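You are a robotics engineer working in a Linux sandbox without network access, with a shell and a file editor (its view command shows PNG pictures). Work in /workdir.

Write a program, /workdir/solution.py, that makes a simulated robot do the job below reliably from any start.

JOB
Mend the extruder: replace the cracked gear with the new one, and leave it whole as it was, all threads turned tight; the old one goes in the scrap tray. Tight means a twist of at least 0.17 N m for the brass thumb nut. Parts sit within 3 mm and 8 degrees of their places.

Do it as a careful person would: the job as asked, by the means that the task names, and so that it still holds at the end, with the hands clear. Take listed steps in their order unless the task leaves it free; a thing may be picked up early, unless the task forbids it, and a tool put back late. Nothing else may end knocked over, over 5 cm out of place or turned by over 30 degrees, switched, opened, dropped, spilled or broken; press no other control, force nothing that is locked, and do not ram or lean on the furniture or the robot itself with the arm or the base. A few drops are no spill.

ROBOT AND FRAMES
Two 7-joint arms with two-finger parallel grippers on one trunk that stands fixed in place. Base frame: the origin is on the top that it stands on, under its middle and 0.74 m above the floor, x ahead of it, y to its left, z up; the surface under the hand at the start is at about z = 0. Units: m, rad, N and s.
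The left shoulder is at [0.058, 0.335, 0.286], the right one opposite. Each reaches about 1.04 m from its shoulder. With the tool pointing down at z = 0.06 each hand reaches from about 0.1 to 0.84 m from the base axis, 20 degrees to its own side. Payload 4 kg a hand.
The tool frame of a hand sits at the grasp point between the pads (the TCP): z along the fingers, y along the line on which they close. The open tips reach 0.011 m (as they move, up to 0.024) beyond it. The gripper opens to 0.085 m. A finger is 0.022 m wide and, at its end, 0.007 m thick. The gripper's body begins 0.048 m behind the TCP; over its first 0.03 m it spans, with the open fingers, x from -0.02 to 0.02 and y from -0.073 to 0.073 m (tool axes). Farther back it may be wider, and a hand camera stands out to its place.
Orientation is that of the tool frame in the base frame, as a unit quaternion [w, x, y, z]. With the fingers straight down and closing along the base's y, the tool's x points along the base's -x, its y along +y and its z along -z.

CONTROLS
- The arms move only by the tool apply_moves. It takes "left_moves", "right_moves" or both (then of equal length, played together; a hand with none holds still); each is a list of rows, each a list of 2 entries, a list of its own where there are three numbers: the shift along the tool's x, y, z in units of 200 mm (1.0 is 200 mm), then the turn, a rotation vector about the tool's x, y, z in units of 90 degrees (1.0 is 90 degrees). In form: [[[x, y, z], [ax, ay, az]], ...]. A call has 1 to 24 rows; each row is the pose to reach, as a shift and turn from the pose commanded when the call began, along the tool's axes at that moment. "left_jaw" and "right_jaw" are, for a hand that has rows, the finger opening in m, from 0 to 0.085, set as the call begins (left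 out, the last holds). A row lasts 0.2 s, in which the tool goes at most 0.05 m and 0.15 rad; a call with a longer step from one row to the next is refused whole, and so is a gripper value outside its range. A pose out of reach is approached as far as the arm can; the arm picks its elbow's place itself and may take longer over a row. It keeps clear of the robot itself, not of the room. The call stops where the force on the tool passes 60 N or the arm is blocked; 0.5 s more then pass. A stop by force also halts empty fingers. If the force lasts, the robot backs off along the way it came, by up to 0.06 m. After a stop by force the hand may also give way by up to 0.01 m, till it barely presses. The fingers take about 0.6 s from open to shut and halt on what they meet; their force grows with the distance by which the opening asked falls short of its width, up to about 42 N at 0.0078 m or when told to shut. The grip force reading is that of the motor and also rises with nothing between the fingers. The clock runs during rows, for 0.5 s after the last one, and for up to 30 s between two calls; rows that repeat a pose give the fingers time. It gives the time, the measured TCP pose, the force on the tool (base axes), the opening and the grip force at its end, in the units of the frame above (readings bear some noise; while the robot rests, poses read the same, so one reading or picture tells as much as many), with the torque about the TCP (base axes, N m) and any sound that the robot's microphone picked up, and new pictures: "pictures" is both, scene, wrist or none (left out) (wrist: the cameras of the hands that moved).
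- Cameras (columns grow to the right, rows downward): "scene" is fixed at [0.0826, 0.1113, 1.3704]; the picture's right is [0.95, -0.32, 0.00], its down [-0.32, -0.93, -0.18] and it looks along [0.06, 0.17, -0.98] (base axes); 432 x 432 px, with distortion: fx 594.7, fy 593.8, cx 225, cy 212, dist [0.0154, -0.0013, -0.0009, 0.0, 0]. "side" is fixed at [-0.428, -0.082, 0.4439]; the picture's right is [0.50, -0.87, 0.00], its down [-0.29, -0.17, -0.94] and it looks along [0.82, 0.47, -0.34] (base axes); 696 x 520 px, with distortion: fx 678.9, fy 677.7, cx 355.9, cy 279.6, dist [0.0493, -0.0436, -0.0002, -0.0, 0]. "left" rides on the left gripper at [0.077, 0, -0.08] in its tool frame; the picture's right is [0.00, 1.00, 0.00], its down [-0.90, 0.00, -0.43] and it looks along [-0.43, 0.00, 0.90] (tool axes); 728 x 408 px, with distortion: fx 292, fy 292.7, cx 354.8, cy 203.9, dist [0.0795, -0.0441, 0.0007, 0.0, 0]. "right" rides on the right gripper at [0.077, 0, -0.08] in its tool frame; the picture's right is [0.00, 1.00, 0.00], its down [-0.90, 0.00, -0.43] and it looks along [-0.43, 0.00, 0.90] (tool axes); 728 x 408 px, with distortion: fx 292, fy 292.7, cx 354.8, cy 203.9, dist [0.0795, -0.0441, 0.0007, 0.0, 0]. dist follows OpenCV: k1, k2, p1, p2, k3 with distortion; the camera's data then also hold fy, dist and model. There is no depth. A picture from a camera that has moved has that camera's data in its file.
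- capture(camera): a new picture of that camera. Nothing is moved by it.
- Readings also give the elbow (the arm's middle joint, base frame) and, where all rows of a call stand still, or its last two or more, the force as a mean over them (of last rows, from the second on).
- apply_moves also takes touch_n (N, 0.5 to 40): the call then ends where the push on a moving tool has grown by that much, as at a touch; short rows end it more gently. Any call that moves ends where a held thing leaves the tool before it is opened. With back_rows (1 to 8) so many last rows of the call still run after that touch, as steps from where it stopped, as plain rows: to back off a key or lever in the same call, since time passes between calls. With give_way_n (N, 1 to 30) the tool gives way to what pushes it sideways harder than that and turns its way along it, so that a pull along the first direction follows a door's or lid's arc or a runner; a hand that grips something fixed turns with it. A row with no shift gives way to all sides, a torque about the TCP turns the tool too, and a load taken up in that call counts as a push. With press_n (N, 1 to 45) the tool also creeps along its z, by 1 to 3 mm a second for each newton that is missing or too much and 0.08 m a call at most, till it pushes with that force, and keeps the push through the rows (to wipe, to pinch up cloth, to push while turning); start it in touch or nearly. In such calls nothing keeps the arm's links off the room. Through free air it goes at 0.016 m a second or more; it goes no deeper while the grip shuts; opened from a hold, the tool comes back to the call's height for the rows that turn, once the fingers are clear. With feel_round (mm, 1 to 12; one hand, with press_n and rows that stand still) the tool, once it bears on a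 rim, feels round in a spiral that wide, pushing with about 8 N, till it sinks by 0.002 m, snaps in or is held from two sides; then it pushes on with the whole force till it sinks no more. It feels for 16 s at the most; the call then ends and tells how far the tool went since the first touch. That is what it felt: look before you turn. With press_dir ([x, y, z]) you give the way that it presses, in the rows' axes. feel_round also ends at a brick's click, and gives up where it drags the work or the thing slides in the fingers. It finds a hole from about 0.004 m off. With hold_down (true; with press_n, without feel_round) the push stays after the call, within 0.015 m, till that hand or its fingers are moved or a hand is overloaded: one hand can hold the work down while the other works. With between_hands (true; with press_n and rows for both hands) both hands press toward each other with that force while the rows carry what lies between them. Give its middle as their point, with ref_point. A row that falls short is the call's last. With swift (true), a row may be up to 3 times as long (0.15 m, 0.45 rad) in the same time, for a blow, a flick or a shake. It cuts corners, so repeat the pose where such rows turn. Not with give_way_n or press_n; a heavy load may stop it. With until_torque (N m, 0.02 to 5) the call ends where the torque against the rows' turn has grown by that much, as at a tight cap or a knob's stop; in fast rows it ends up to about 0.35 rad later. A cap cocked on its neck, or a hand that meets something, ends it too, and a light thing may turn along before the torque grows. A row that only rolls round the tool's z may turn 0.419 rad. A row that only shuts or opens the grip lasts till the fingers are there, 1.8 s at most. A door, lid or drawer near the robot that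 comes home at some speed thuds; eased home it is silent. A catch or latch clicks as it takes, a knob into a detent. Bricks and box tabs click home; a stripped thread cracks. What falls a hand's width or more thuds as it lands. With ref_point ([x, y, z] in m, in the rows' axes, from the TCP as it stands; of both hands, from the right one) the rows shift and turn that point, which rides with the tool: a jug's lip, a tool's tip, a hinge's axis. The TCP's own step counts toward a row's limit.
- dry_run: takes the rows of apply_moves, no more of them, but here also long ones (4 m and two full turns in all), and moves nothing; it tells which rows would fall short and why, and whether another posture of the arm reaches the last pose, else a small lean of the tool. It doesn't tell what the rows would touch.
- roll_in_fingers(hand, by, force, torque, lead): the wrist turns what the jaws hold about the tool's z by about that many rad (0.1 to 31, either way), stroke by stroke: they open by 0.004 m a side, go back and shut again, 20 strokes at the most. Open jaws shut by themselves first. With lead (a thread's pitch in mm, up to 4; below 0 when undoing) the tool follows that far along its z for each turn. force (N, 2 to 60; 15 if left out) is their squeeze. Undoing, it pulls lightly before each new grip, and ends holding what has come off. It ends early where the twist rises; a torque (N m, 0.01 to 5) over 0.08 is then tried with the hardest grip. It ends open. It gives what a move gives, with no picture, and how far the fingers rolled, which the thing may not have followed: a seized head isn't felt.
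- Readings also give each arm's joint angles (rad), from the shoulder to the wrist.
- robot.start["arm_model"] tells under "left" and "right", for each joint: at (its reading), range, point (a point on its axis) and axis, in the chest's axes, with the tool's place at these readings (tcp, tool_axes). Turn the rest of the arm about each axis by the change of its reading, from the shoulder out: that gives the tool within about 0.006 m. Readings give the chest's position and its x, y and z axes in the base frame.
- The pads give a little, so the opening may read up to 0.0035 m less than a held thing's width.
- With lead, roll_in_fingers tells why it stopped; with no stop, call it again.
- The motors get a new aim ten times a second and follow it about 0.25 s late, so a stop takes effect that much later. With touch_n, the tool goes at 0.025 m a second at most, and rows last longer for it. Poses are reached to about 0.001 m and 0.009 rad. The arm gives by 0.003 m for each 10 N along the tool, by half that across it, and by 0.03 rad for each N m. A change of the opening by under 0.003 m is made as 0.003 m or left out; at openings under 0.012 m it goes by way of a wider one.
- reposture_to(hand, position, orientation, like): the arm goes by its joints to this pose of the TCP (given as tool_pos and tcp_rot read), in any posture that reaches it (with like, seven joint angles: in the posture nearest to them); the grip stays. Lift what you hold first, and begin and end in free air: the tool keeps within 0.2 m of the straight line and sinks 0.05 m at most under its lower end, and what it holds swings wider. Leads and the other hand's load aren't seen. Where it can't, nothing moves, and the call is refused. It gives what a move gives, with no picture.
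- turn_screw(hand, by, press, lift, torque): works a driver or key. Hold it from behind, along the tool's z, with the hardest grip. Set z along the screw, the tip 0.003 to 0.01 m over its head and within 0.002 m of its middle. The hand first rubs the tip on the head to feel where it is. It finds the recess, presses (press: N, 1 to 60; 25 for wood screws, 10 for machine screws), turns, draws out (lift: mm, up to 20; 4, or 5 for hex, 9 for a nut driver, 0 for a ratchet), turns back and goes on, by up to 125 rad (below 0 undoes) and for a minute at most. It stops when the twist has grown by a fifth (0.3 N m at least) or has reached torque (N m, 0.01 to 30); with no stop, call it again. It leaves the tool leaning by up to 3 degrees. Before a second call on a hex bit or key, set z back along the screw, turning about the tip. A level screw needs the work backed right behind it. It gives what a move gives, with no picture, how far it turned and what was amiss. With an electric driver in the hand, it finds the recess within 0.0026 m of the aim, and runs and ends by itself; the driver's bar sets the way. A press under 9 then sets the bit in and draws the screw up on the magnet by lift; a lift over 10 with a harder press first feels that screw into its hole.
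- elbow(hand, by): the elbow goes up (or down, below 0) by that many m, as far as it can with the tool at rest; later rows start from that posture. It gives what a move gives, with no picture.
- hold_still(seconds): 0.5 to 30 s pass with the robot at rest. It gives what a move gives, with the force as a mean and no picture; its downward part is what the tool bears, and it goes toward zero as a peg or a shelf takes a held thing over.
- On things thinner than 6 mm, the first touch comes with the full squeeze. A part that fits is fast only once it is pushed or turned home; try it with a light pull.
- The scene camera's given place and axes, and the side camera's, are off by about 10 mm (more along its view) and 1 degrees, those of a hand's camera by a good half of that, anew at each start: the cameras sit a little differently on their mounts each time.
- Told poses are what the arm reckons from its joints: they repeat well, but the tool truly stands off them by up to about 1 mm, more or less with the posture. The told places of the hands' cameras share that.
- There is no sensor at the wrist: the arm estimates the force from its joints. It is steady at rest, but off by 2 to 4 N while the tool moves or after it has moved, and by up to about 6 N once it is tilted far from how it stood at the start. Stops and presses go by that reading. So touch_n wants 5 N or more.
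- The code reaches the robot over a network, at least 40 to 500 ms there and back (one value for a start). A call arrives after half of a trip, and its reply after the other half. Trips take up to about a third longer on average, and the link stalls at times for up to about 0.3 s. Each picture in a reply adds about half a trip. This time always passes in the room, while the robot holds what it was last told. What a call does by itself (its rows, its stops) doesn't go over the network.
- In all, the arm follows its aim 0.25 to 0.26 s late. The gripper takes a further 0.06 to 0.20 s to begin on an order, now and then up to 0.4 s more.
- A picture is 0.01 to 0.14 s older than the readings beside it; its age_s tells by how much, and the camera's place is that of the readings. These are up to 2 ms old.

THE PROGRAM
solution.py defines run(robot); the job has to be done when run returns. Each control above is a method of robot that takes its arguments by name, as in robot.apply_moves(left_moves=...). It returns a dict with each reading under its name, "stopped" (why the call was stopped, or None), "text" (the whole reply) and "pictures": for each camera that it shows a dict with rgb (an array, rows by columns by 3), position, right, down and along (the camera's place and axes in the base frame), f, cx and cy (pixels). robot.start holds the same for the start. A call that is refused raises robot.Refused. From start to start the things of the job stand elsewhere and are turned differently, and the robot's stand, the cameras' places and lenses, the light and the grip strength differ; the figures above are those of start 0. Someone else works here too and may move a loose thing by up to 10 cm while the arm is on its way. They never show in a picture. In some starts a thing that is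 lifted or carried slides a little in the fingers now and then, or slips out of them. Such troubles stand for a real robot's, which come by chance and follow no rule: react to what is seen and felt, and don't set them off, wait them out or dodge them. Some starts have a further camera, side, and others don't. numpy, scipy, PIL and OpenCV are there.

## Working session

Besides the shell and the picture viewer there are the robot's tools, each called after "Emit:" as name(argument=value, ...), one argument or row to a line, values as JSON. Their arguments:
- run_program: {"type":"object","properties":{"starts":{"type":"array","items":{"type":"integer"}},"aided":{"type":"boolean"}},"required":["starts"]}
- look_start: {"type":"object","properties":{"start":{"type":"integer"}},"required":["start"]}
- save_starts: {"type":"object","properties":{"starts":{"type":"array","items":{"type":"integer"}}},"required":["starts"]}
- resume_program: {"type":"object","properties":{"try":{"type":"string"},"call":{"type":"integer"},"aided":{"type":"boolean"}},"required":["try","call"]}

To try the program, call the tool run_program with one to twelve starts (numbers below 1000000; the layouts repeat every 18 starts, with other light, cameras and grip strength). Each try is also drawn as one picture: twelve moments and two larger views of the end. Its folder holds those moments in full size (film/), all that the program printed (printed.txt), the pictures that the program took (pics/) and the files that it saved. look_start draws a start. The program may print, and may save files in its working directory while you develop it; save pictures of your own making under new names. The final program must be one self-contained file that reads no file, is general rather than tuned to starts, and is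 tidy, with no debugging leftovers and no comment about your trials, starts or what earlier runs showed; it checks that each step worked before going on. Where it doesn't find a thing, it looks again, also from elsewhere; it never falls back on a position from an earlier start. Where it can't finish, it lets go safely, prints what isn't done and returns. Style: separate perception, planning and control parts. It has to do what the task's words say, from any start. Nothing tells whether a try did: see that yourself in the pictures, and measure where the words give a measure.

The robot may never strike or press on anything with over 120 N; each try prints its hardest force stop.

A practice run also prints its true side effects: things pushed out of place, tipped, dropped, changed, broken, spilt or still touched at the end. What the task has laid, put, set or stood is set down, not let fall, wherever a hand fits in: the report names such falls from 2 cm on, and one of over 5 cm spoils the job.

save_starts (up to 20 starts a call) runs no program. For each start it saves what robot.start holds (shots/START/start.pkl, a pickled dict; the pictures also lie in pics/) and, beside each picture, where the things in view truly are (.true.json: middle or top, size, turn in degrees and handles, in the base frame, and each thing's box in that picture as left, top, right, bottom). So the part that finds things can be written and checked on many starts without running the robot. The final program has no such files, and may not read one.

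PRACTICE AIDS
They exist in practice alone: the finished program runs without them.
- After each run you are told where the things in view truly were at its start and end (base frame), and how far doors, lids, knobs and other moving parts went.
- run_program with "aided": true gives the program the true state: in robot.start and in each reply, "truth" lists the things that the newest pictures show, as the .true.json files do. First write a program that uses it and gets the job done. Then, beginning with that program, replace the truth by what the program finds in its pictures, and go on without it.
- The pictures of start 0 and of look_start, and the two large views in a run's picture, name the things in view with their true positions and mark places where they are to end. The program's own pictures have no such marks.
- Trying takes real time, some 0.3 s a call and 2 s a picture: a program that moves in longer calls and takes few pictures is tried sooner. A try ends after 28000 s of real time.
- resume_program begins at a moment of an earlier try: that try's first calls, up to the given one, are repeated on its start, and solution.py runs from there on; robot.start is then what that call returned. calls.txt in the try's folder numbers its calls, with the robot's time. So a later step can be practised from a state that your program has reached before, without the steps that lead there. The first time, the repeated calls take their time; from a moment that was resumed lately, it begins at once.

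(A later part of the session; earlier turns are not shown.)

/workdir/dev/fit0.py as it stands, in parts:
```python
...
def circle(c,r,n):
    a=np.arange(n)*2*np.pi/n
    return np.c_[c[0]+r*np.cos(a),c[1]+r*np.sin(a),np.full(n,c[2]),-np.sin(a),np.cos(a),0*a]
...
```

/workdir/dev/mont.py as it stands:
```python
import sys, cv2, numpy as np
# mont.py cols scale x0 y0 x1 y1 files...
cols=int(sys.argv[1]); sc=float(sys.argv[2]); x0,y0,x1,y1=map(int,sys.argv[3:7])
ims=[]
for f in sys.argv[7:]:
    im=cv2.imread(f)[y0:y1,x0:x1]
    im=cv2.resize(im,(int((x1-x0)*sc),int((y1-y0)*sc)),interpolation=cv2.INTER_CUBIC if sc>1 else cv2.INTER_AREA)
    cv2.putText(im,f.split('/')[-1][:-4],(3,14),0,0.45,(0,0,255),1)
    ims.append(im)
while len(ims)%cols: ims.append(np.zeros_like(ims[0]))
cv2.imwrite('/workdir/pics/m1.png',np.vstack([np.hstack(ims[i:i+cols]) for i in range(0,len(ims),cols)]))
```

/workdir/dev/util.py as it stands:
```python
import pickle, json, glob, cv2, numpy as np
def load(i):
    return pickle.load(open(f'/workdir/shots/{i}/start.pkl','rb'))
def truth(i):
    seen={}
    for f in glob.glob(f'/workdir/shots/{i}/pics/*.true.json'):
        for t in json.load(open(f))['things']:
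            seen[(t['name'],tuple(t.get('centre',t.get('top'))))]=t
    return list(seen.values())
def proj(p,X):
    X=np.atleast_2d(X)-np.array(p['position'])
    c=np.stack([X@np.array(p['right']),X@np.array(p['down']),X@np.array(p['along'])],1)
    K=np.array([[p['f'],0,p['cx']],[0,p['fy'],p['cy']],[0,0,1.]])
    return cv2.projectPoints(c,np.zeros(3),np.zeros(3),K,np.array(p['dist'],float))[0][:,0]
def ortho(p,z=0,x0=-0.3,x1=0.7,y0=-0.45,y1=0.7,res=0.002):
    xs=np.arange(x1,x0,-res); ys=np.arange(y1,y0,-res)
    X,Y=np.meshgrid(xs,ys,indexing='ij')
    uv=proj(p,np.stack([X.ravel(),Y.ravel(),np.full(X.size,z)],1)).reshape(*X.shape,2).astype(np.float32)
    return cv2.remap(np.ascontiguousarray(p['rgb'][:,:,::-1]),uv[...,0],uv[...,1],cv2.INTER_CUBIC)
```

View /workdir/pics/m1.png

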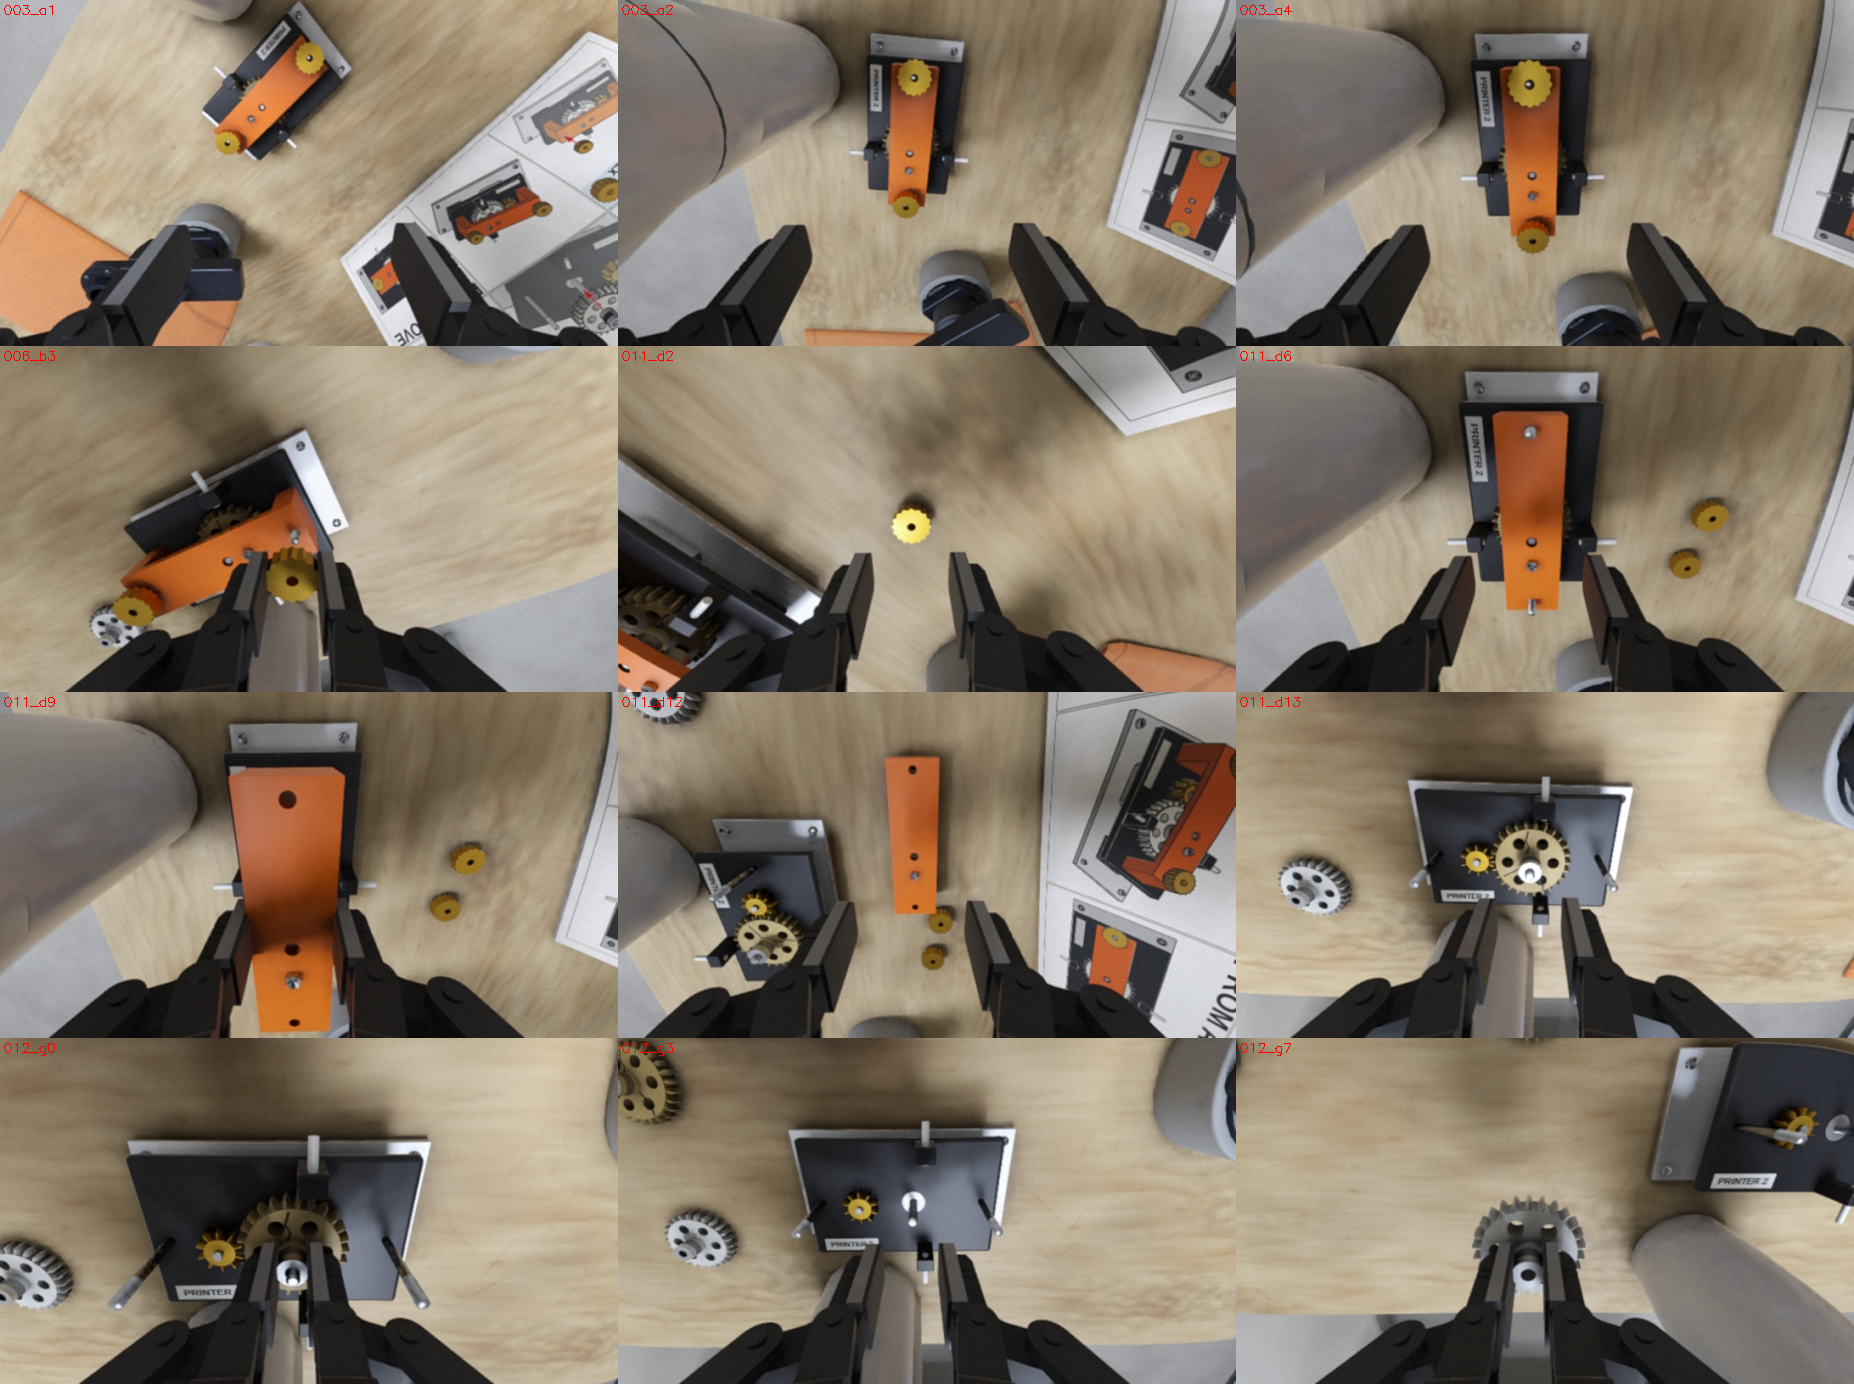

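```bash
cd /workdir; python dev/mont.py 6 0.45 0 0 696 520 $(for i in 0 1 2 3 4 5 6 7 8 9 10 11 12 13 14 16 17; do ls shots/$i/pics/*side.png; done); python - <<'E'
import sys; sys.path.insert(0,'dev')
from util import *
s=load(0); print(s.keys()); 
import pprint; pprint.pprint(s['arm_model'],width=200)
for i in [0,1,2,3,4,5,6,7,8,9,10,11,12,13,14,16,17]:
    s=load(i); T={t['name']:t for t in truth(i)}
    print(i,[ (k,v['rgb'].shape[:2],round(v['f'])) for k,v in s['pictures'].items()], s['chest position'], [ (n,T[n]['centre'][:2],T[n]['yaw']) for n in ('idler bridge','gear','scrap tray','leaflet')])
E
```

```text
dict_keys(['stopped', 'text', 't', 'left_tool_pos', 'left_tcp_rot', 'left_force', 'left_torque', 'left_opening', 'left_gripper_force', 'left_joint angles', 'left_elbow', 'right_tool_pos', 'right_tcp_rot', 'right_force', 'right_torque', 'right_opening', 'right_gripper_force', 'right_joint angles', 'right_elbow', 'chest position', 'chest axes', 'pictures', 'arm_model'])
{'left': {'at': [-0.39218, 0.27489, 0.41417, 1.32575, -0.10926, 1.56242, -2.34782],
          'axis': [[0.0, 0.0, -1.0], [-0.3821, 0.9241, 0.0], [0.2509, 0.1037, 0.9624], [-0.7078, 0.6979, 0.1093], [0.7015, 0.7126, -0.0076], [-0.7126, 0.7016, 0.0002], [0.0004, 0.0008, -1.0]],
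          'point': [[0.06, 0.33, -0.1283], [0.0579, 0.335, 0.0], [0.1083, 0.3627, 0.2025], [0.1656, 0.3801, 0.4043], [0.3163, 0.5241, 0.402], [0.3908, 0.5995, 0.4012], [0.3909, 0.5995, 0.2338]],
          'range': [[-3.05433, 3.05433], [-2.19911, 2.19911], [-3.05433, 3.05433], [0.03491, 2.53073], [-3.05433, 3.05433], [-2.04204, 2.04204], [-3.05433, 3.05433]],
          'slides': [False, False, False, False, False, False, False],
          'tcp': [0.391, 0.5996, 0.0917],
          'tool_axes': [[-1.0, 0.0005, -0.0004], [0.0005, 1.0, 0.0008], [0.0004, 0.0008, -1.0]]},
 'right': {'at': [0.80879, 0.38868, -0.00332, 1.47219, 0.00157, 1.28072, 2.32897],
           'axis': [[0.0, 0.0, 1.0], [-0.7235, 0.6904, 0.0], [-0.2616, -0.2741, -0.9254], [-0.7256, 0.6881, 0.0013], [-0.6591, -0.6956, 0.286], [-0.7259, 0.6878, -0.0001], [-0.0001, 0.0001, 1.0]],
           'point': [[0.06, -0.33, -0.1283],
                     [0.0639, -0.3337, 0.0],
                     [0.1235, -0.2804, 0.1947],
                     [0.1739, -0.2184, 0.3894],
                     [0.3067, -0.069, 0.3298],
                     [0.3764, 0.0048, 0.2995],
                     [0.3763, 0.0049, 0.1321]],
           'range': [[-3.05433, 3.05433], [-2.19911, 2.19911], [-3.05433, 3.05433], [0.03491, 2.53073], [-3.05433, 3.05433], [-2.04204, 2.04204], [-3.05433, 3.05433]],
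           'slides': [False, False, False, False, False, False, False],
           'tcp': [0.3763, 0.0049, -0.01],
           'tool_axes': [[-1.0, 0.0002, -0.0001], [0.0002, 1.0, -0.0001], [0.0001, -0.0001, -1.0]]}}
0 [('scene', (432, 432), 595), ('right', (408, 728), 292), ('left', (408, 728), 292), ('side', (520, 696), 679)] [-0.0001, -0.0, 0.2856] [('idler bridge', [0.115, 0.212], -137.0), ('gear', [0.214, 0.373], 35.0), ('scrap tray', [0.498, 0.464], -125.0), ('leaflet', [0.416, 0.049], -127.0)]
1 [('scene', (432, 432), 464), ('right', (408, 728), 292), ('left', (408, 728), 292), ('side', (520, 696), 706)] [-0.0001, 0.0, 0.2859] [('idler bridge', [0.043, 0.148], -129.0), ('gear', [0.224, 0.301], 129.0), ('scrap tray', [0.239, 0.458], 11.0), ('leaflet', [0.399, 0.039], -124.0)]Traceback (most recent call last):
  File "<stdin>", line 7, in <module>
KeyError: 'scrap tray'
```

View /workdir/pics/m1.png

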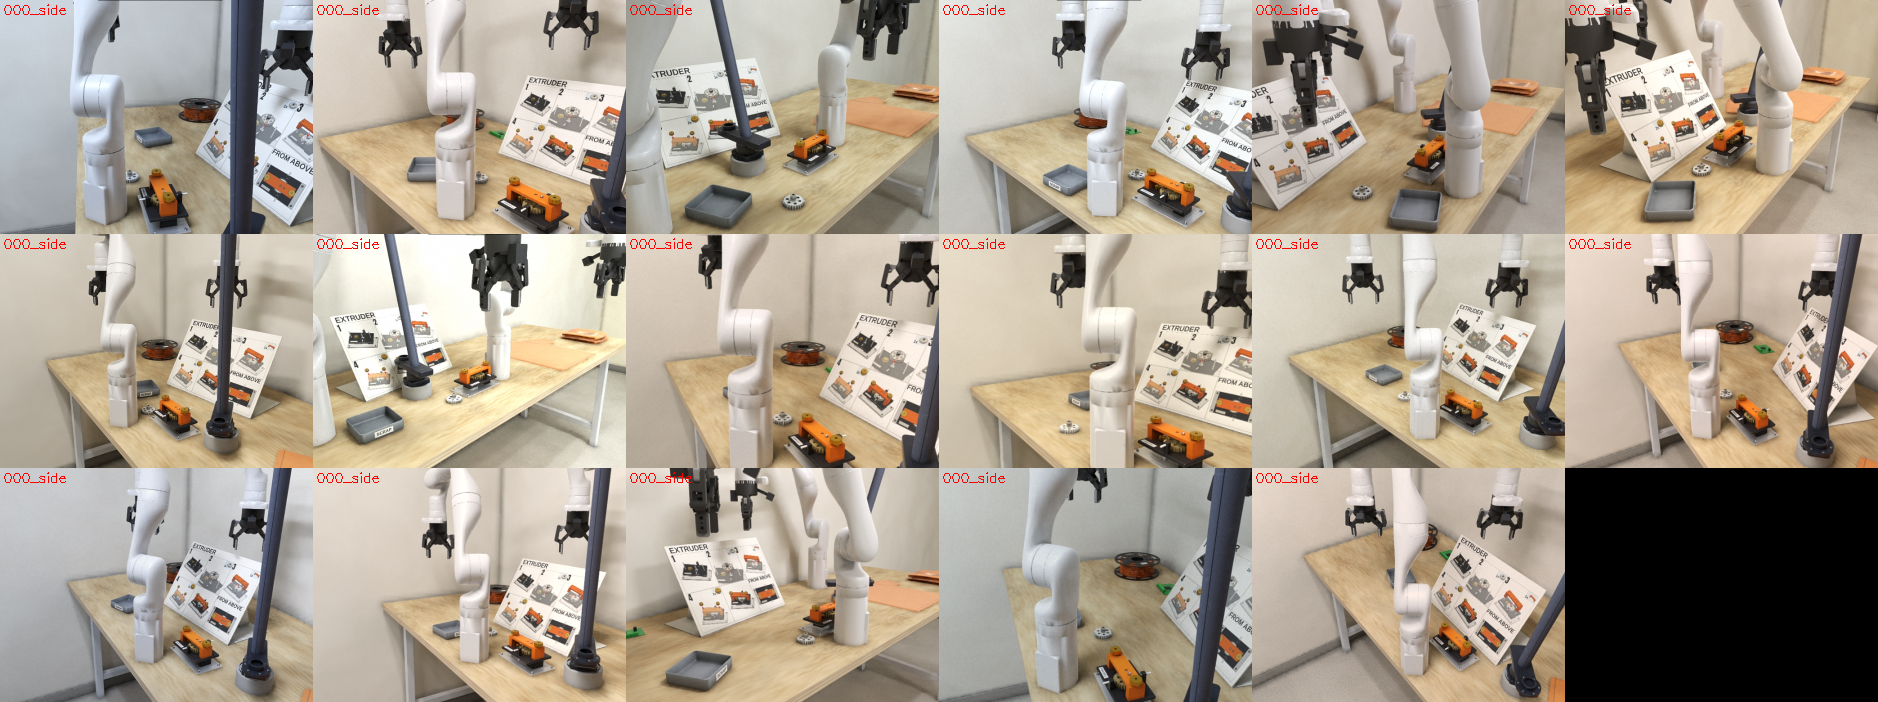

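```bash
cd /workdir
cat > src/p1_geometry.py <<'E'
"""Mend the extruder: exchange its cracked gear for the new one.

The file has four parts: geometry, perception, planning and control.
Lengths are in metres, angles in radians, places in the robot's base frame.
"""
import itertools
import re
from dataclasses import dataclass, field, replace

import cv2
import numpy as np
from scipy import ndimage
from scipy.optimize import least_squares
from scipy.spatial.transform import Rotation


class Trouble(Exception):
    """A step did not work."""


# =============================================================================
# Geometry
# =============================================================================

UP = np.array([0.0, 0.0, 1.0])
DEGREE = np.pi / 180
FULL_TURN = 2 * np.pi


def heading(angle):
    return np.array([np.cos(angle), np.sin(angle), 0.0])


def bearing(vector):
    return float(np.arctan2(vector[1], vector[0]))


def level_distance(a, b):
    return float(np.hypot(a[0] - b[0], a[1] - b[1]))


def wrap(angle, period=FULL_TURN):
    return (angle + period / 2) % period - period / 2


def turn(vector):
    return Rotation.from_rotvec(vector).as_matrix()


def turn_z(angle):
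    return turn(angle * UP)


def turn_vector(matrix):
    return Rotation.from_matrix(matrix).as_rotvec()


def ramp(value, low, high):
    return np.clip((value - low) / (high - low), 0, 1)


@dataclass(frozen=True)
class Frame:
    """A place with three axes, the columns of `axes`."""
    origin: np.ndarray
    axes: np.ndarray

    @staticmethod
    def upright(origin, yaw=0.0):
        return Frame(np.array(origin, float), turn_z(yaw))

    @property
    def yaw(self):
        return bearing(self.axes[:, 0])

    @property
    def tilt(self):
        return float(np.arccos(np.clip(self.axes[2, 2], -1, 1)))

    def outward(self, points):
        return np.asarray(points) @ self.axes.T + self.origin

    def inward(self, points):
        return (np.asarray(points) - self.origin) @ self.axes

    def carry(self, local):
        return Frame(self.outward(local.origin), self.axes @ local.axes)

    def relate(self, other):
        return Frame(self.inward(other.origin), self.axes.T @ other.axes)

    def inverse(self):
        return Frame(-self.origin @ self.axes, self.axes.T)

    def shifted(self, shift):
        return Frame(self.origin + shift, self.axes)

    def nudged(self, change):
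        """Shifted and turned along and about its own axes."""
        return self.carry(Frame(np.asarray(change[:3]), turn(change[3:])))


# A line is a list of rows: a point on it, then its direction there.

def ring(radius, z, count, centre=(0.0, 0.0), phase=0.0):
    angle = phase + np.arange(count) * FULL_TURN / count
    cos, sin = np.cos(angle), np.sin(angle)
    return np.c_[centre[0] + radius * cos, centre[1] + radius * sin, np.full(count, z), -sin, cos, 0 * sin]


def stretch(start, end, z, count):
    start, step = np.r_[start, z], np.r_[np.subtract(end, start), 0]
    share = (np.arange(count)[:, None] + 0.5) / count
    return np.c_[start + share * step, np.tile(step / np.linalg.norm(step), (count, 1))]


def outline(half_x, half_y, z, count_x, count_y):
    return np.vstack([stretch((-half_x, y), (half_x, y), z, count_x) for y in (-half_y, half_y)]
                     + [stretch((x, -half_y), (x, half_y), z, count_y) for x in (-half_x, half_x)])


def spots(centres, radius, z):
    return np.vstack([ring(radius, z, 6, centre) for centre in centres])


def lifted(line, x, z):
    return line + [x, 0, z, 0, 0, 0]


E
cat > src/p2_parts.py <<'E'
# =============================================================================
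# The parts. Each has its origin in the middle of its underside.
# =============================================================================

@dataclass(frozen=True, eq=False)
class Part:
    name: str
    size: tuple             # length, width, height
    period: float           # the turn after which it looks the same; 0 if round
    tones: tuple            # (tone, points that have it)
    surround: np.ndarray    # points that show the table when it stands there
    rims: np.ndarray        # edges that stand out in a picture
    width: float = 0.0      # where the fingers take it
    tip_height: float = 0.0  # of the fingertips over its underside

    @property
    def radius(self):
        length, width, _ = self.size
        return length / 2 if length == width else float(np.hypot(length, width) / 2)


PITCH = 0.0008
STUD_X = (-0.056, 0.056)
STUD_TOP = 0.082
SHAFT_X = 0.008
SHAFT_TOP = 0.071
SCREW_X = 0.0255
PLATE_TOP = 0.038
BRIDGE_TOP = 0.072
NUT_LOOSE = 0.076
GEAR_SEAT = 0.039
TOOTH = FULL_TURN / 26
TRAY_FLOOR = 0.004

NUT = Part(
    "thumb nut", (0.0238, 0.0238, 0.014), 0.0,
    tones=(("brass", np.vstack([ring(0.0055, 0.014, 8), ring(0.0095, 0.014, 12)])),
           ("pit", spots([(0, 0)], 0.0013, 0.014))),
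    surround=ring(0.021, 0.007, 16),
    rims=np.vstack([ring(0.0117, 0.014, 36), ring(0.00265, 0.014, 20)]),
    width=0.024, tip_height=0.0035)

GEAR_HOLES = ring(0.0155, 0.010, 6)[:, :2]
GEAR_WEB = np.vstack([ring(0.0155, 0.010, 6, phase=30 * DEGREE), ring(0.0215, 0.010, 18)])
GEAR = Part(
    "gear", (0.056, 0.056, 0.026), 60 * DEGREE,
    tones=(("pit", spots(GEAR_HOLES, 0.002, 0.010)), ("plain", GEAR_WEB)),
    surround=ring(0.038, 0.005, 20),
    rims=np.vstack([ring(0.0037, 0.010, 14, hole) for hole in GEAR_HOLES]
                   + [ring(0.007, 0.026, 24), ring(0.003, 0.026, 14)]),
    width=0.014, tip_height=0.0145)
NEW_GEAR = replace(GEAR, name="new gear", tones=GEAR.tones + (("grey", GEAR_WEB),))
OLD_GEAR = replace(GEAR, name="cracked gear", tones=GEAR.tones + (("tan", GEAR_WEB),))

BRIDGE_FACE = np.vstack([stretch((-0.042, y), (0.042, y), 0.034, 10) for y in (-0.014, -0.007, 0.007, 0.014)])
BRIDGE_RIMS = np.vstack([stretch((-0.042, y), (0.042, y), 0.034, 20) for y in (-0.018, 0.018)]
                        + [ring(0.0033, 0.034, 16, (SHAFT_X, 0))])
BRIDGE_ENDS = [(x, 0) for x in STUD_X]
BRIDGE = Part(
    "idler bridge", (0.126, 0.036, 0.034), FULL_TURN,
    tones=(("orange", np.vstack([BRIDGE_FACE, spots(BRIDGE_ENDS, 0.006, 0.034)])),
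           ("pit", spots(BRIDGE_ENDS, 0.0015, 0.034))),
    surround=outline(0.082, 0.037, 0.017, 8, 3),
    rims=np.vstack([BRIDGE_RIMS] + [ring(0.0029, 0.034, 20, end) for end in BRIDGE_ENDS]),
    width=0.036, tip_height=0.0195)

EXTRUDER = Part(
    "extruder", (0.17, 0.12, 0.086), FULL_TURN,
    tones=(("orange", lifted(BRIDGE_FACE, 0, PLATE_TOP)),
           ("brass", lifted(NUT.tones[0][1], STUD_X[0], BRIDGE_TOP)),
           ("brass", lifted(NUT.tones[0][1], STUD_X[1], BRIDGE_TOP)),
           ("dark", np.vstack([stretch((-0.01, y), (0.06, y), PLATE_TOP, 8) for y in (-0.035, 0.035)]))),
    surround=outline(0.11, 0.078, 0.01, 10, 6),
    rims=np.vstack([lifted(BRIDGE_RIMS, 0, PLATE_TOP)] + [lifted(NUT.rims, x, 0.071) for x in STUD_X]))

TRAY = Part(
    "scrap tray", (0.12, 0.11, 0.03), np.pi,
    tones=(("slate", outline(0.054, 0.049, 0.03, 8, 8)), ("slate", outline(0.03, 0.025, 0.02, 3, 3))),
    surround=outline(0.076, 0.071, 0.015, 8, 8),
    rims=outline(0.06, 0.055, 0.03, 20, 20))


def fingertip(opening):
    """How far the fingertips reach beyond the grasp point."""
    return np.sqrt(0.057 ** 2 - (opening / 2 - 0.0053) ** 2) - 0.0322


E
cat > src/p3_perception.py <<'E'
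# =============================================================================
# Perception
# =============================================================================

WOOD_TINT = np.array([0.09, -0.19])
"""By how much the table's top differs from grey, in log(red/green) and log(blue/green)."""


class Camera:
    """What has been learnt about one camera: how it sits on its mount and how it shows the table."""

    def __init__(self):
        self.mount = np.zeros(6)
        self.wood = None
        self.calibrated = False

    def learn_colours(self, view):
        """The table's colour is the commonest one that has a grey to go with it."""
        grid = np.stack(np.meshgrid(np.arange(-0.1, 0.6, 0.004), np.arange(-0.5, 0.6, 0.004), 0), -1)[:, :, 0]
        colours, seen = view.sample(grid)
        colours = colours[seen & (colours[..., 2] > 4.2) & (colours[..., 2] < 5.53)]
        bins = np.arange(-0.6, 0.6, 0.01)
        counts = ndimage.gaussian_filter(np.histogram2d(colours[:, 0], colours[:, 1], (bins, bins))[0], 2)
        greys = ndimage.shift(ndimage.gaussian_filter(counts, 2), WOOD_TINT / 0.01, order=1)
        likely = np.exp(-0.5 * ((bins[:-1] - WOOD_TINT[1]) / 0.15) ** 2)
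        score = counts * np.sqrt(greys + 0.002 * counts.max()) * likely
        tint = bins[list(np.unravel_index(score.argmax(), score.shape))] + 0.005
        alike = colours[np.abs(colours[:, :2] - tint).max(1) < 0.05]
        self.wood = np.median(alike, 0) if len(alike) else np.r_[WOOD_TINT, 5.0]


class View:
    """One picture. `hand` and `opening` tell where the fingers hide it, if it is a hand camera's."""

    def __init__(self, picture, camera, hand=None, opening=0.0):
        self.camera = camera
        self.hand = hand
        axes = np.array([picture["right"], picture["down"], picture["along"]], float).T
        self.told = Frame(np.array(picture["position"], float), Rotation.from_matrix(axes).as_matrix())
        self.focus = np.array([picture["f"], picture.get("fy", picture["f"])])
        self.middle = np.array([picture["cx"], picture["cy"]])
        self.distortion = np.array(picture.get("dist", np.zeros(5)), float)
        self.rgb = cv2.GaussianBlur(np.asarray(picture["rgb"], np.float32), (0, 0), 0.6)
        light = np.log(self.rgb + 8)
        self.colours = np.dstack([light[..., 0] - light[..., 1], light[..., 2] - light[..., 1], light[..., 1]])
        self.clear = np.ones(self.rgb.shape[:2], np.uint8)
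        if hand is not None:
            self.hide_fingers(opening)

    @property
    def eye(self):
        return self.told.nudged(self.camera.mount)

    def hide_fingers(self, opening):
        tip = fingertip(opening)
        inner, outer = opening / 2 - 0.0015, opening / 2 + 0.009
        sections = [(tip + 0.001, 0.012, inner, outer), (tip - 0.04, 0.012, inner, outer + 0.006),
                    (tip - 0.045, 0.015, inner, outer + 0.02), (-0.055, 0.02, inner, 0.075)]
        for side, k in itertools.product((-1, 1), range(len(sections) - 1)):
            corners = [(x, side * y, z) for z, half, near, far in sections[k:k + 2]
                       for x in (-half, half) for y in (near, far)]
            self.paint(self.clear, self.hand.outward(corners), 0)

    def paint(self, mask, corners, value):
        if (self.eye.inward(corners)[:, 2] > 0.01).all():
            pixels = np.clip(self.project(corners), -3000, 3000)
            cv2.fillConvexPoly(mask, cv2.convexHull(np.round(pixels).astype(np.int32)), value)

    def project(self, points, eye=None):
        local = (eye or self.eye).inward(points)
        flat = local[..., :2] / np.maximum(local[..., 2:], 1e-4)
        x, y = flat[..., 0], flat[..., 1]
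        k1, k2, p1, p2, k3 = self.distortion
        square = np.minimum(x * x + y * y, 2.0)
        gain = 1 + square * (k1 + square * (k2 + square * k3))
        bent = np.stack([x * gain + 2 * p1 * x * y + p2 * (square + 2 * x * x),
                         y * gain + p1 * (square + 2 * y * y) + 2 * p2 * x * y], -1)
        return np.clip(bent * self.focus + self.middle, -1e4, 1e4)

    def pixel_size(self, point):
        return max(self.eye.inward(point)[2], 0.05) / self.focus[0]

    @staticmethod
    def read(image, pixels, mode=cv2.INTER_LINEAR):
        return cv2.remap(image, pixels.astype(np.float32), None, mode)

    def sample(self, grid):
        """The colours at a grid of points, and which of the points are in sight."""
        pixels = self.project(grid)
        return self.read(self.colours, pixels), self.read(self.clear, pixels, cv2.INTER_NEAREST) > 0

    def tone(self, name, colours, cell=None):
        """How well colours fit a named tone, from 0 to 1."""
        red, blue, light = np.moveaxis(colours - self.camera.wood.astype(np.float32), -1, 0)
        warmth = 1 + 2.04 * red - 4.3 * blue
        hue = 0.9 * red + 0.43 * blue
        if name in ("pit", "plain"):
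            span = 2 * int(0.0055 / cell) + 1
            hollow = cv2.morphologyEx(light, cv2.MORPH_BLACKHAT, cv2.getStructuringElement(cv2.MORPH_ELLIPSE, (span, span)))
            pit = ramp(hollow, 0.08, 0.45)
            return pit if name == "pit" else 1 - pit
        return {
            "wood": lambda: (ramp(warmth, 0.3, 0.55) * ramp(warmth, 3.0, 2.2) * ramp(np.abs(hue), 0.11, 0.07)
                             * ramp(light, -1.4, -1.0)),
            "orange": lambda: ramp(hue, 0.03, 0.12) * ramp(warmth, 1.2, 2.2),
            "brass": lambda: ramp(hue, -0.02, -0.1) * ramp(warmth, 0.8, 1.6),
            "grey": lambda: ramp(warmth, 0.8, 0.45) * ramp(light, -1.0, -0.6),
            "tan": lambda: ramp(warmth, 0.5, 0.9) * ramp(hue, 0.2, 0.1),
            "slate": lambda: ramp(warmth, 0.6, 0.25) * ramp(light, 0.35, 0.1) * ramp(light, -2.0, -1.6),
            "dark": lambda: ramp(light, -0.2, -0.7),
        }[name]()


@dataclass
class Sighting:
    frame: Frame
    score: float


def search(view, part, centre, reach, on_table=True, yaws=None, avoid=()):
    """The upright pose within `reach` of `centre`, at its height, at which the part's tones fit best.

    `avoid` lists (place, radius) where it is not to be looked for."""
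    cell = max(0.8 * view.pixel_size(centre), part.radius / 50, reach / 350)
    tones = part.tones + ((("wood", part.surround),) if on_table else ())
    margin = int(max(np.hypot(points[:, 0], points[:, 1]).max() for _, points in tones) / cell) + 2
    inner = int(reach / cell) + 1
    steps = np.arange(-inner - margin, inner + margin + 1) * cell
    grid = np.stack(np.meshgrid(steps, steps, 0, indexing="ij"), -1)[:, :, 0] + centre
    samples, layers = {}, []
    for name, points in tones:
        z = points[0, 2]
        if z not in samples:
            samples[z] = view.sample(grid + z * UP)
        colours, seen = samples[z]
        layers.append((view.tone(name, colours, cell) * seen, seen.astype(np.float32), points))
    places = grid[margin:-margin, margin:-margin]
    allowed = np.linalg.norm(places - centre, axis=-1) <= reach
    for place, radius in avoid:
        allowed &= np.linalg.norm((places - place)[..., :2], axis=-1) > radius
    if yaws is None:
        span = min(part.period, np.pi)
        yaws = np.arange(0, span, min(1.5 * cell / part.radius, 6 * DEGREE)) if span else [0.0]
    best = Sighting(Frame.upright(centre), 0.0)
    for yaw in yaws:
        score = allowed.astype(np.float32)
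        for fit, seen, points in layers:
            kernel = np.zeros((2 * margin + 1,) * 2, np.float32)
            cells = np.round(points[:, :3] @ turn_z(yaw).T / cell).astype(int) + margin
            np.add.at(kernel, (cells[:, 0], cells[:, 1]), 1 / len(points))
            total, share = (cv2.filter2D(layer, -1, kernel)[margin:-margin, margin:-margin] for layer in (fit, seen))
            score = score * total / np.maximum(0.25 + 0.75 * share, 0.5)
        score = cv2.GaussianBlur(score, (0, 0), 0.7)
        index = np.unravel_index(score.argmax(), score.shape)
        if score[index] > best.score:
            best = Sighting(Frame.upright(places[index], yaw), float(score[index]))
    return best


def face_bridge(view, frame, top):
    """Of the bridge's two ways round, the one with the shaft's hole and the screw where they are seen."""
    marks = spots([(SHAFT_X, 0), (SCREW_X, 0)], 0.0015, top)[:, :3]
    ways = [frame, frame.nudged([0, 0, 0, 0, 0, np.pi])]
    return min(ways, key=lambda way: view.tone("orange", view.sample(way.outward(marks)[None])[0]).sum())


def find_edges(view, rims, frame, eye, span):
    """For each point of the rims the strongest edge within `span` pixels across it."""
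    points = frame.outward(rims[:, :3])
    pixels = view.project(points, eye)
    along = view.project(points + 1e-4 * rims[:, 3:] @ frame.axes.T, eye) - pixels
    across = np.c_[along[:, 1], -along[:, 0]] / (np.linalg.norm(along, axis=1, keepdims=True) + 1e-12)
    offsets = np.arange(-span - 1, span + 1.01, 0.5)
    track = pixels[:, None] + offsets[None, :, None] * across[:, None]
    profile = view.read(view.rgb, track)
    clear = view.read(view.clear, track, cv2.INTER_NEAREST)
    slope = np.linalg.norm(profile[:, 2:] - profile[:, :-2], axis=2) * clear[:, 2:] * clear[:, :-2]
    offsets = offsets[1:-1]
    peak = np.argmax((slope * np.exp(-0.5 * (offsets / span) ** 2))[:, 1:-1], 1) + 1
    before, top, after = (slope[np.arange(len(peak)), peak + k] for k in (-1, 0, 1))
    offset = offsets[peak] + 0.25 * (before - after) / np.minimum(before - 2 * top + after, -1e-6)
    seen = clear[:, clear.shape[1] // 2 - 2:clear.shape[1] // 2 + 3].all(1)
    found = seen & (top >= before) & (top >= after) & (top > 6)
    return pixels + offset[:, None] * across, across, found, seen


ON_A_LEVEL = np.array([0.01, 0.01, 0, 0, 0, 0.2])
IN_THE_FINGERS = np.array([0.003, 0.001, 0.001, 0.01, 0.1, 0.1])
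MOUNT_PLAY = np.array([0.005, 0.005, 0.007, 0.01, 0.01, 0.01])


def fit(views, part, frame, play=ON_A_LEVEL, mount_play=np.zeros(6), spans=(3, 2, 2)):
    """Refines a part's pose, and the mount of the views' camera, so that its rims lie on edges.

    The plays tell how far each may be expected to shift and turn. The score is the share of
    the rims in sight that ends on an edge."""
    camera = views[0].camera
    scale = np.r_[play, mount_play]
    free = np.flatnonzero(scale)

    def unpack(values):
        change = np.zeros(12)
        change[free] = values * scale[free]
        return frame.nudged(change[:6]), camera.mount + change[6:]

    def misses(values):
        pose, mount = unpack(values)
        points = pose.outward(part.rims[:, :3])
        return np.concatenate([((view.project(points, view.told.nudged(mount)) - pixels) * across).sum(1)[found]
                               for view, (pixels, across, found, _) in zip(views, edges)] + [0.5 * values])

    values = np.zeros(len(free))
    for span in spans:
        pose, mount = unpack(values)
        edges = [find_edges(view, part.rims, pose, view.told.nudged(mount), span) for view in views]
        values = least_squares(misses, values, loss="cauchy", f_scale=span / 4, diff_step=None, max_nfev=30).x
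    close = (np.abs(misses(values)[:-len(free)]) < 0.8).sum()
    in_sight = sum(seen.sum() for *_, seen in edges)
    pose, camera.mount = unpack(values)
    return Sighting(pose, close / max(in_sight, 0.4 * len(part.rims) * len(views)))


E
cat > dev/mod.py <<'E'
import glob,sys,types,pickle,json,time
sys.path.insert(0,'/workdir/dev')
from util import load,truth
src=''.join(open(f).read() for f in sorted(glob.glob('/workdir/src/p*.py')))
open('/tmp/sol_dev.py','w').write(src)
sys.path.insert(0,'/tmp'); sys.dont_write_bytecode=True
from sol_dev import *
import sol_dev
STARTS=[0,1,2,3,4,5,6,7,8,9,10,11,12,13,14,16,17]
def tr(i):
    T={}
    for t in truth(i):
        if t['name']=='tray': T.setdefault('scrap tray',dict(centre=t['top'],yaw=t['yaw']))
        else: T[t['name']]=t
    return T
CAM_IN_TOOL=Frame(np.array([0.077,0,-0.08]),np.array([[0,1,0],[-0.903,0,-0.429],[-0.429,0,0.903]]).T)
def hand_of(pic):
    axes=Rotation.from_matrix(np.array([pic['right'],pic['down'],pic['along']],float).T).as_matrix()
    return Frame(np.array(pic['position']),axes).carry(CAM_IN_TOOL.inverse())
def draw(view,items,scale=2,crop=None):
    im=cv2.resize(np.clip(view.rgb,0,255).astype(np.uint8)[:,:,::-1],None,fx=scale,fy=scale,interpolation=cv2.INTER_CUBIC)
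    m=cv2.resize(view.clear,None,fx=scale,fy=scale,interpolation=cv2.INTER_NEAREST)
    cs,_=cv2.findContours(1-m,cv2.RETR_LIST,cv2.CHAIN_APPROX_SIMPLE); cv2.drawContours(im,cs,-1,(0,255,0),1)
    for part,frame in items:
        for u in view.project(frame.outward(part.rims[:,:3])):
            cv2.circle(im,tuple(np.round((u+.5)*scale-.5).astype(int).tolist()),1,(255,0,0),-1)
    if crop: im=im[int(crop[1]*scale):int(crop[3]*scale),int(crop[0]*scale):int(crop[2]*scale)]
    return im
def sheet(ims,cols,name='m1'):
    ims=list(ims)
    while len(ims)%cols: ims.append(np.zeros_like(ims[0]))
    cv2.imwrite('/workdir/pics/%s.png'%name,np.vstack([np.hstack(ims[i:i+cols]) for i in range(0,len(ims),cols)]))
E
cat > dev/t1.py <<'E'
from mod import *
ims=[]
for i in STARTS:
    s=load(i); T=tr(i); cam=Camera(); v=View(s['pictures']['scene'],cam); cam.learn_colours(v)
    t0=time.time(); out=[]; items=[]
    for part,name in ((EXTRUDER,'idler bridge'),(NEW_GEAR,'gear'),(TRAY,'scrap tray')):
        r=search(v,part,np.array([0.2,0.15,0]),0.65)
        r2=search(v,part,np.array([0.2,0.15,0]),0.65,avoid=[(r.frame.origin,0.06)])
        e=(r.frame.origin[:2]-T[name]['centre'][:2])*1000 if name in T else np.array([np.nan]*2)
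        out.append('%s %.2f (2nd %.2f) err %4.0f %4.0f'%(part.name,r.score,r2.score,*e)); items.append((part,r.frame))
    print(i,np.round(cam.wood,2),' | '.join(out),'%.1fs'%(time.time()-t0))
    im=draw(v,items,0.75); w=v.tone('wood',v.colours)
    ims.append(im); ims.append(cv2.resize(np.dstack([w,v.tone('brass',v.colours)*.7+w*.3,v.tone('orange',v.colours)])*255,None,fx=.75,fy=.75).astype(np.uint8))
sheet(ims,6)
E
cd dev; python t1.py
```

```text
Still running in the background as job /tmp/bash_jobs.1000/410a3957987b (pid 2182).
```

View /workdir/pics/m1.png

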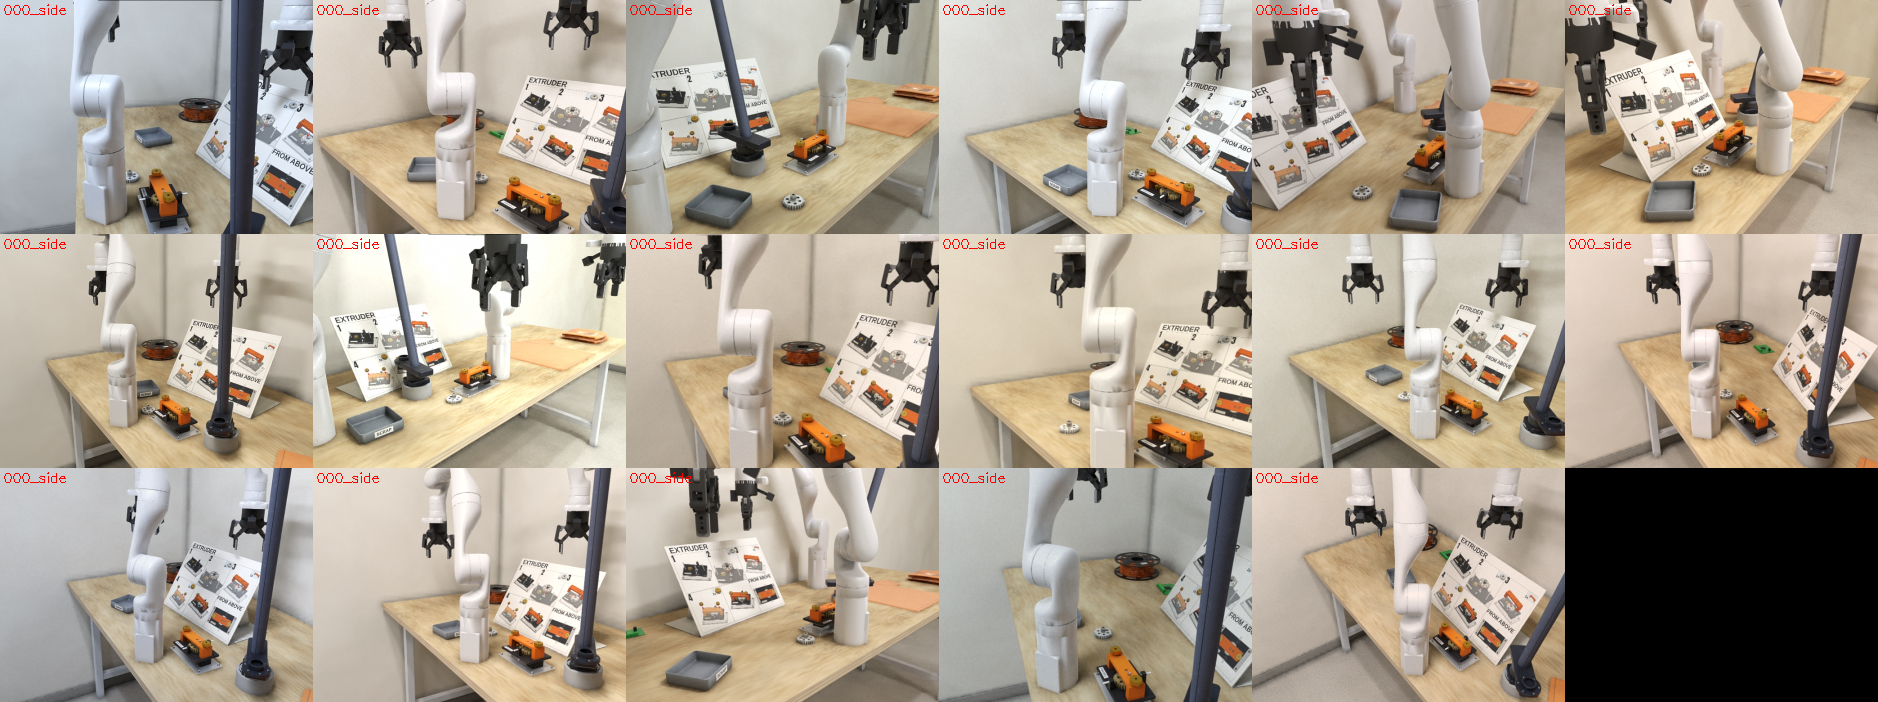

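```bash
kill -- -$(cat /tmp/bash_jobs.1000/410a3957987b/pid); cat /tmp/bash_jobs.1000/410a3957987b/stdout; cd /workdir; python - <<'E'
s=open('src/p3_perception.py').read()
a=s.index('def search('); b=s.index('def face_bridge(')
s=s[:a]+'''def search(view, part, centre, reach, on_table=True, avoid=()):
    """The upright pose within `reach` of `centre`, at its height, at which the part's tones fit best.

    `avoid` lists (place, radius) where it is not to be looked for."""
    cell = max(0.7 * view.pixel_size(centre), part.radius / 50, reach / 400)
    tones = part.tones + ((("wood", part.surround),) if on_table else ())
    margin = int(max(np.hypot(points[:, 0], points[:, 1]).max() for _, points in tones) / cell) + 2
    half = int(reach / cell) + 1 + margin
    steps = np.arange(-half, half + 1) * cell
    grid = np.stack(np.meshgrid(steps, steps, 0, indexing="ij"), -1)[:, :, 0] + centre
    span = min(part.period, np.pi)
    yaws = np.arange(0, span, min(1.5 * cell / part.radius, 5 * DEGREE)) if span else np.zeros(1)

    promise = (np.linalg.norm(grid - centre, axis=-1) <= reach).astype(np.float32)
    for place, radius in avoid:
        promise *= np.linalg.norm((grid - place)[..., :2], axis=-1) > radius
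    samples = {z: view.sample(grid + z * UP) for z in {points[0, 2] for _, points in tones}}
    layers = []
    for name, points in tones:
        colours, seen = samples[points[0, 2]]
        layer = np.where(seen, view.tone(name, colours, cell), UNSEEN).astype(np.float32)
        cells = np.round([points[:, :3] @ turn_z(yaw).T / cell for yaw in yaws]).astype(int)
        kernel = np.zeros((2 * margin + 1,) * 2, np.float32)
        np.add.at(kernel, (cells[..., 0] + margin, cells[..., 1] + margin), 1 / cells[..., 0].size)
        promise *= cv2.filter2D(layer, -1, kernel)
        layers.append((layer.ravel(), cells[..., 0] * len(steps) + cells[..., 1]))

    count = min(2500, int((promise > 0).sum()))
    if not count:
        return Sighting(Frame.upright(centre), 0.0)
    places = np.argpartition(-promise.ravel(), count)[:count]
    scores = np.prod([[layer[places[:, None] + offsets].mean(1) for offsets in by_yaw] for layer, by_yaw in layers], 0)
    best_yaw, best_place = np.unravel_index(scores.argmax(), scores.shape)
    points = grid.reshape(-1, 3)[places]
    peak = ((scores[best_yaw] >= 0.95 * scores.max())
            & (np.linalg.norm(points - points[best_place], axis=1) < part.radius / 3))
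    return Sighting(Frame.upright(points[peak].mean(0), yaws[best_yaw]), float(scores.max()))


'''+s[b:]
s=s.replace('''@dataclass
class Sighting:''','''UNSEEN = 0.35
"""How well a point that is out of sight counts as fitting any tone."""


@dataclass
class Sighting:''')
open('src/p3_perception.py','w').write(s)
E
cd dev; timeout 500 python -u t1.py
```

```text
0 [ 0.13 -0.19  5.19] extruder 0.01 (2nd 0.01) err  648  229 | new gear 0.93 (2nd 0.12) err   14   13 | scrap tray 1.00 (2nd 0.47) err    9   14 2.9s
1 [ 0.11 -0.23  5.28] extruder 0.02 (2nd 0.02) err -316 -296 | new gear 0.99 (2nd 0.21) err  -26  -18 | scrap tray 1.00 (2nd 0.53) err  -29  -21 2.6s
2 [ 0.11 -0.25  5.06] extruder 0.01 (2nd 0.01) err  -79  376 | new gear 0.87 (2nd 0.14) err  -21  -23 | scrap tray 1.00 (2nd 0.66) err  -24  -25 2.7s
3 [ 0.09 -0.23  5.17] extruder 0.02 (2nd 0.01) err -294 -246 | new gear 0.99 (2nd 0.15) err    5   -6 | scrap tray 1.00 (2nd 0.57) err    7   -3 2.9s
4 [ 0.11 -0.21  5.28] extruder 0.02 (2nd 0.02) err  431  429 | new gear 0.99 (2nd 0.14) err  -13   -2 | scrap tray 1.00 (2nd 0.52) err  -16   -2 2.9s
5 [ 0.1  -0.24  5.23] extruder 0.01 (2nd 0.01) err  322  432 | new gear 0.96 (2nd 0.14) err    2   -3 | scrap tray 1.00 (2nd 0.48) err    4   -6 2.8s
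6 [-0.1  -0.14  5.25] extruder 0.02 (2nd 0.02) err  635  249 | new gear 0.93 (2nd 0.14) err  -12  -14 | scrap tray 0.70 (2nd 0.62) err  -13  -20 2.7s
7 [ 0.13 -0.26  5.16] extruder 0.01 (2nd 0.01) err    8  314 | new gear 0.89 (2nd 0.17) err    2   -1 | scrap tray 0.75 (2nd 0.60) err    7    3 2.9s
8 [ 0.09 -0.24  5.15] extruder 0.01 (2nd 0.02) err  589  263 | new gear 0.84 (2nd 0.14) err   18    3 | scrap tray 1.00 (2nd 0.53) err   21   -0 2.8s
9 [ 0.08 -0.2   5.15] extruder 0.02 (2nd 0.01) err  637  230 | new gear 0.96 (2nd 0.11) err   -4  -14 | scrap tray 0.94 (2nd 0.54) err   -6  -12 2.8s
10 [ 0.1  -0.24  5.26] extruder 0.02 (2nd 0.01) err  680  171 | new gear 0.90 (2nd 0.11) err   10   -9 | scrap tray 1.00 (2nd 0.48) err    5  -16 2.9s
11 [ 0.11 -0.2   5.16] extruder 0.02 (2nd 0.02) err  634    2 | new gear 0.97 (2nd 0.14) err   12    4 | scrap tray 1.00 (2nd 0.49) err    8   -1 2.8s
12 [ 0.07 -0.14  5.23] extruder 0.03 (2nd 0.01) err  616   22 | new gear 1.00 (2nd 0.25) err  -19  -12 | scrap tray 0.59 (2nd 0.52) err -424 -581 2.8s
13 [ 0.09 -0.2   5.15] extruder 0.01 (2nd 0.01) err -225 -193 | new gear 0.99 (2nd 0.17) err  -17   20 | scrap tray 1.00 (2nd 0.53) err  -17   16 3.1s
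14 [ 0.13 -0.24  5.13] extruder 0.02 (2nd 0.02) err  665 -161 | new gear 0.86 (2nd 0.19) err    0  -27 | scrap tray 1.00 (2nd 0.59) err   -0  -22 2.8s
16 [ 0.07 -0.17  5.12] extruder 0.02 (2nd 0.01) err  619   90 | new gear 0.97 (2nd 0.16) err  -31   -3 | scrap tray 1.00 (2nd 0.56) err  -35   -5 2.7s
17 [ 0.06 -0.15  5.32] extruder 0.02 (2nd 0.01) err  646  222 | new gear 0.94 (2nd 0.19) err   -1  -20 | scrap tray 1.00 (2nd 0.63) err   -3  -28 3.0s
```

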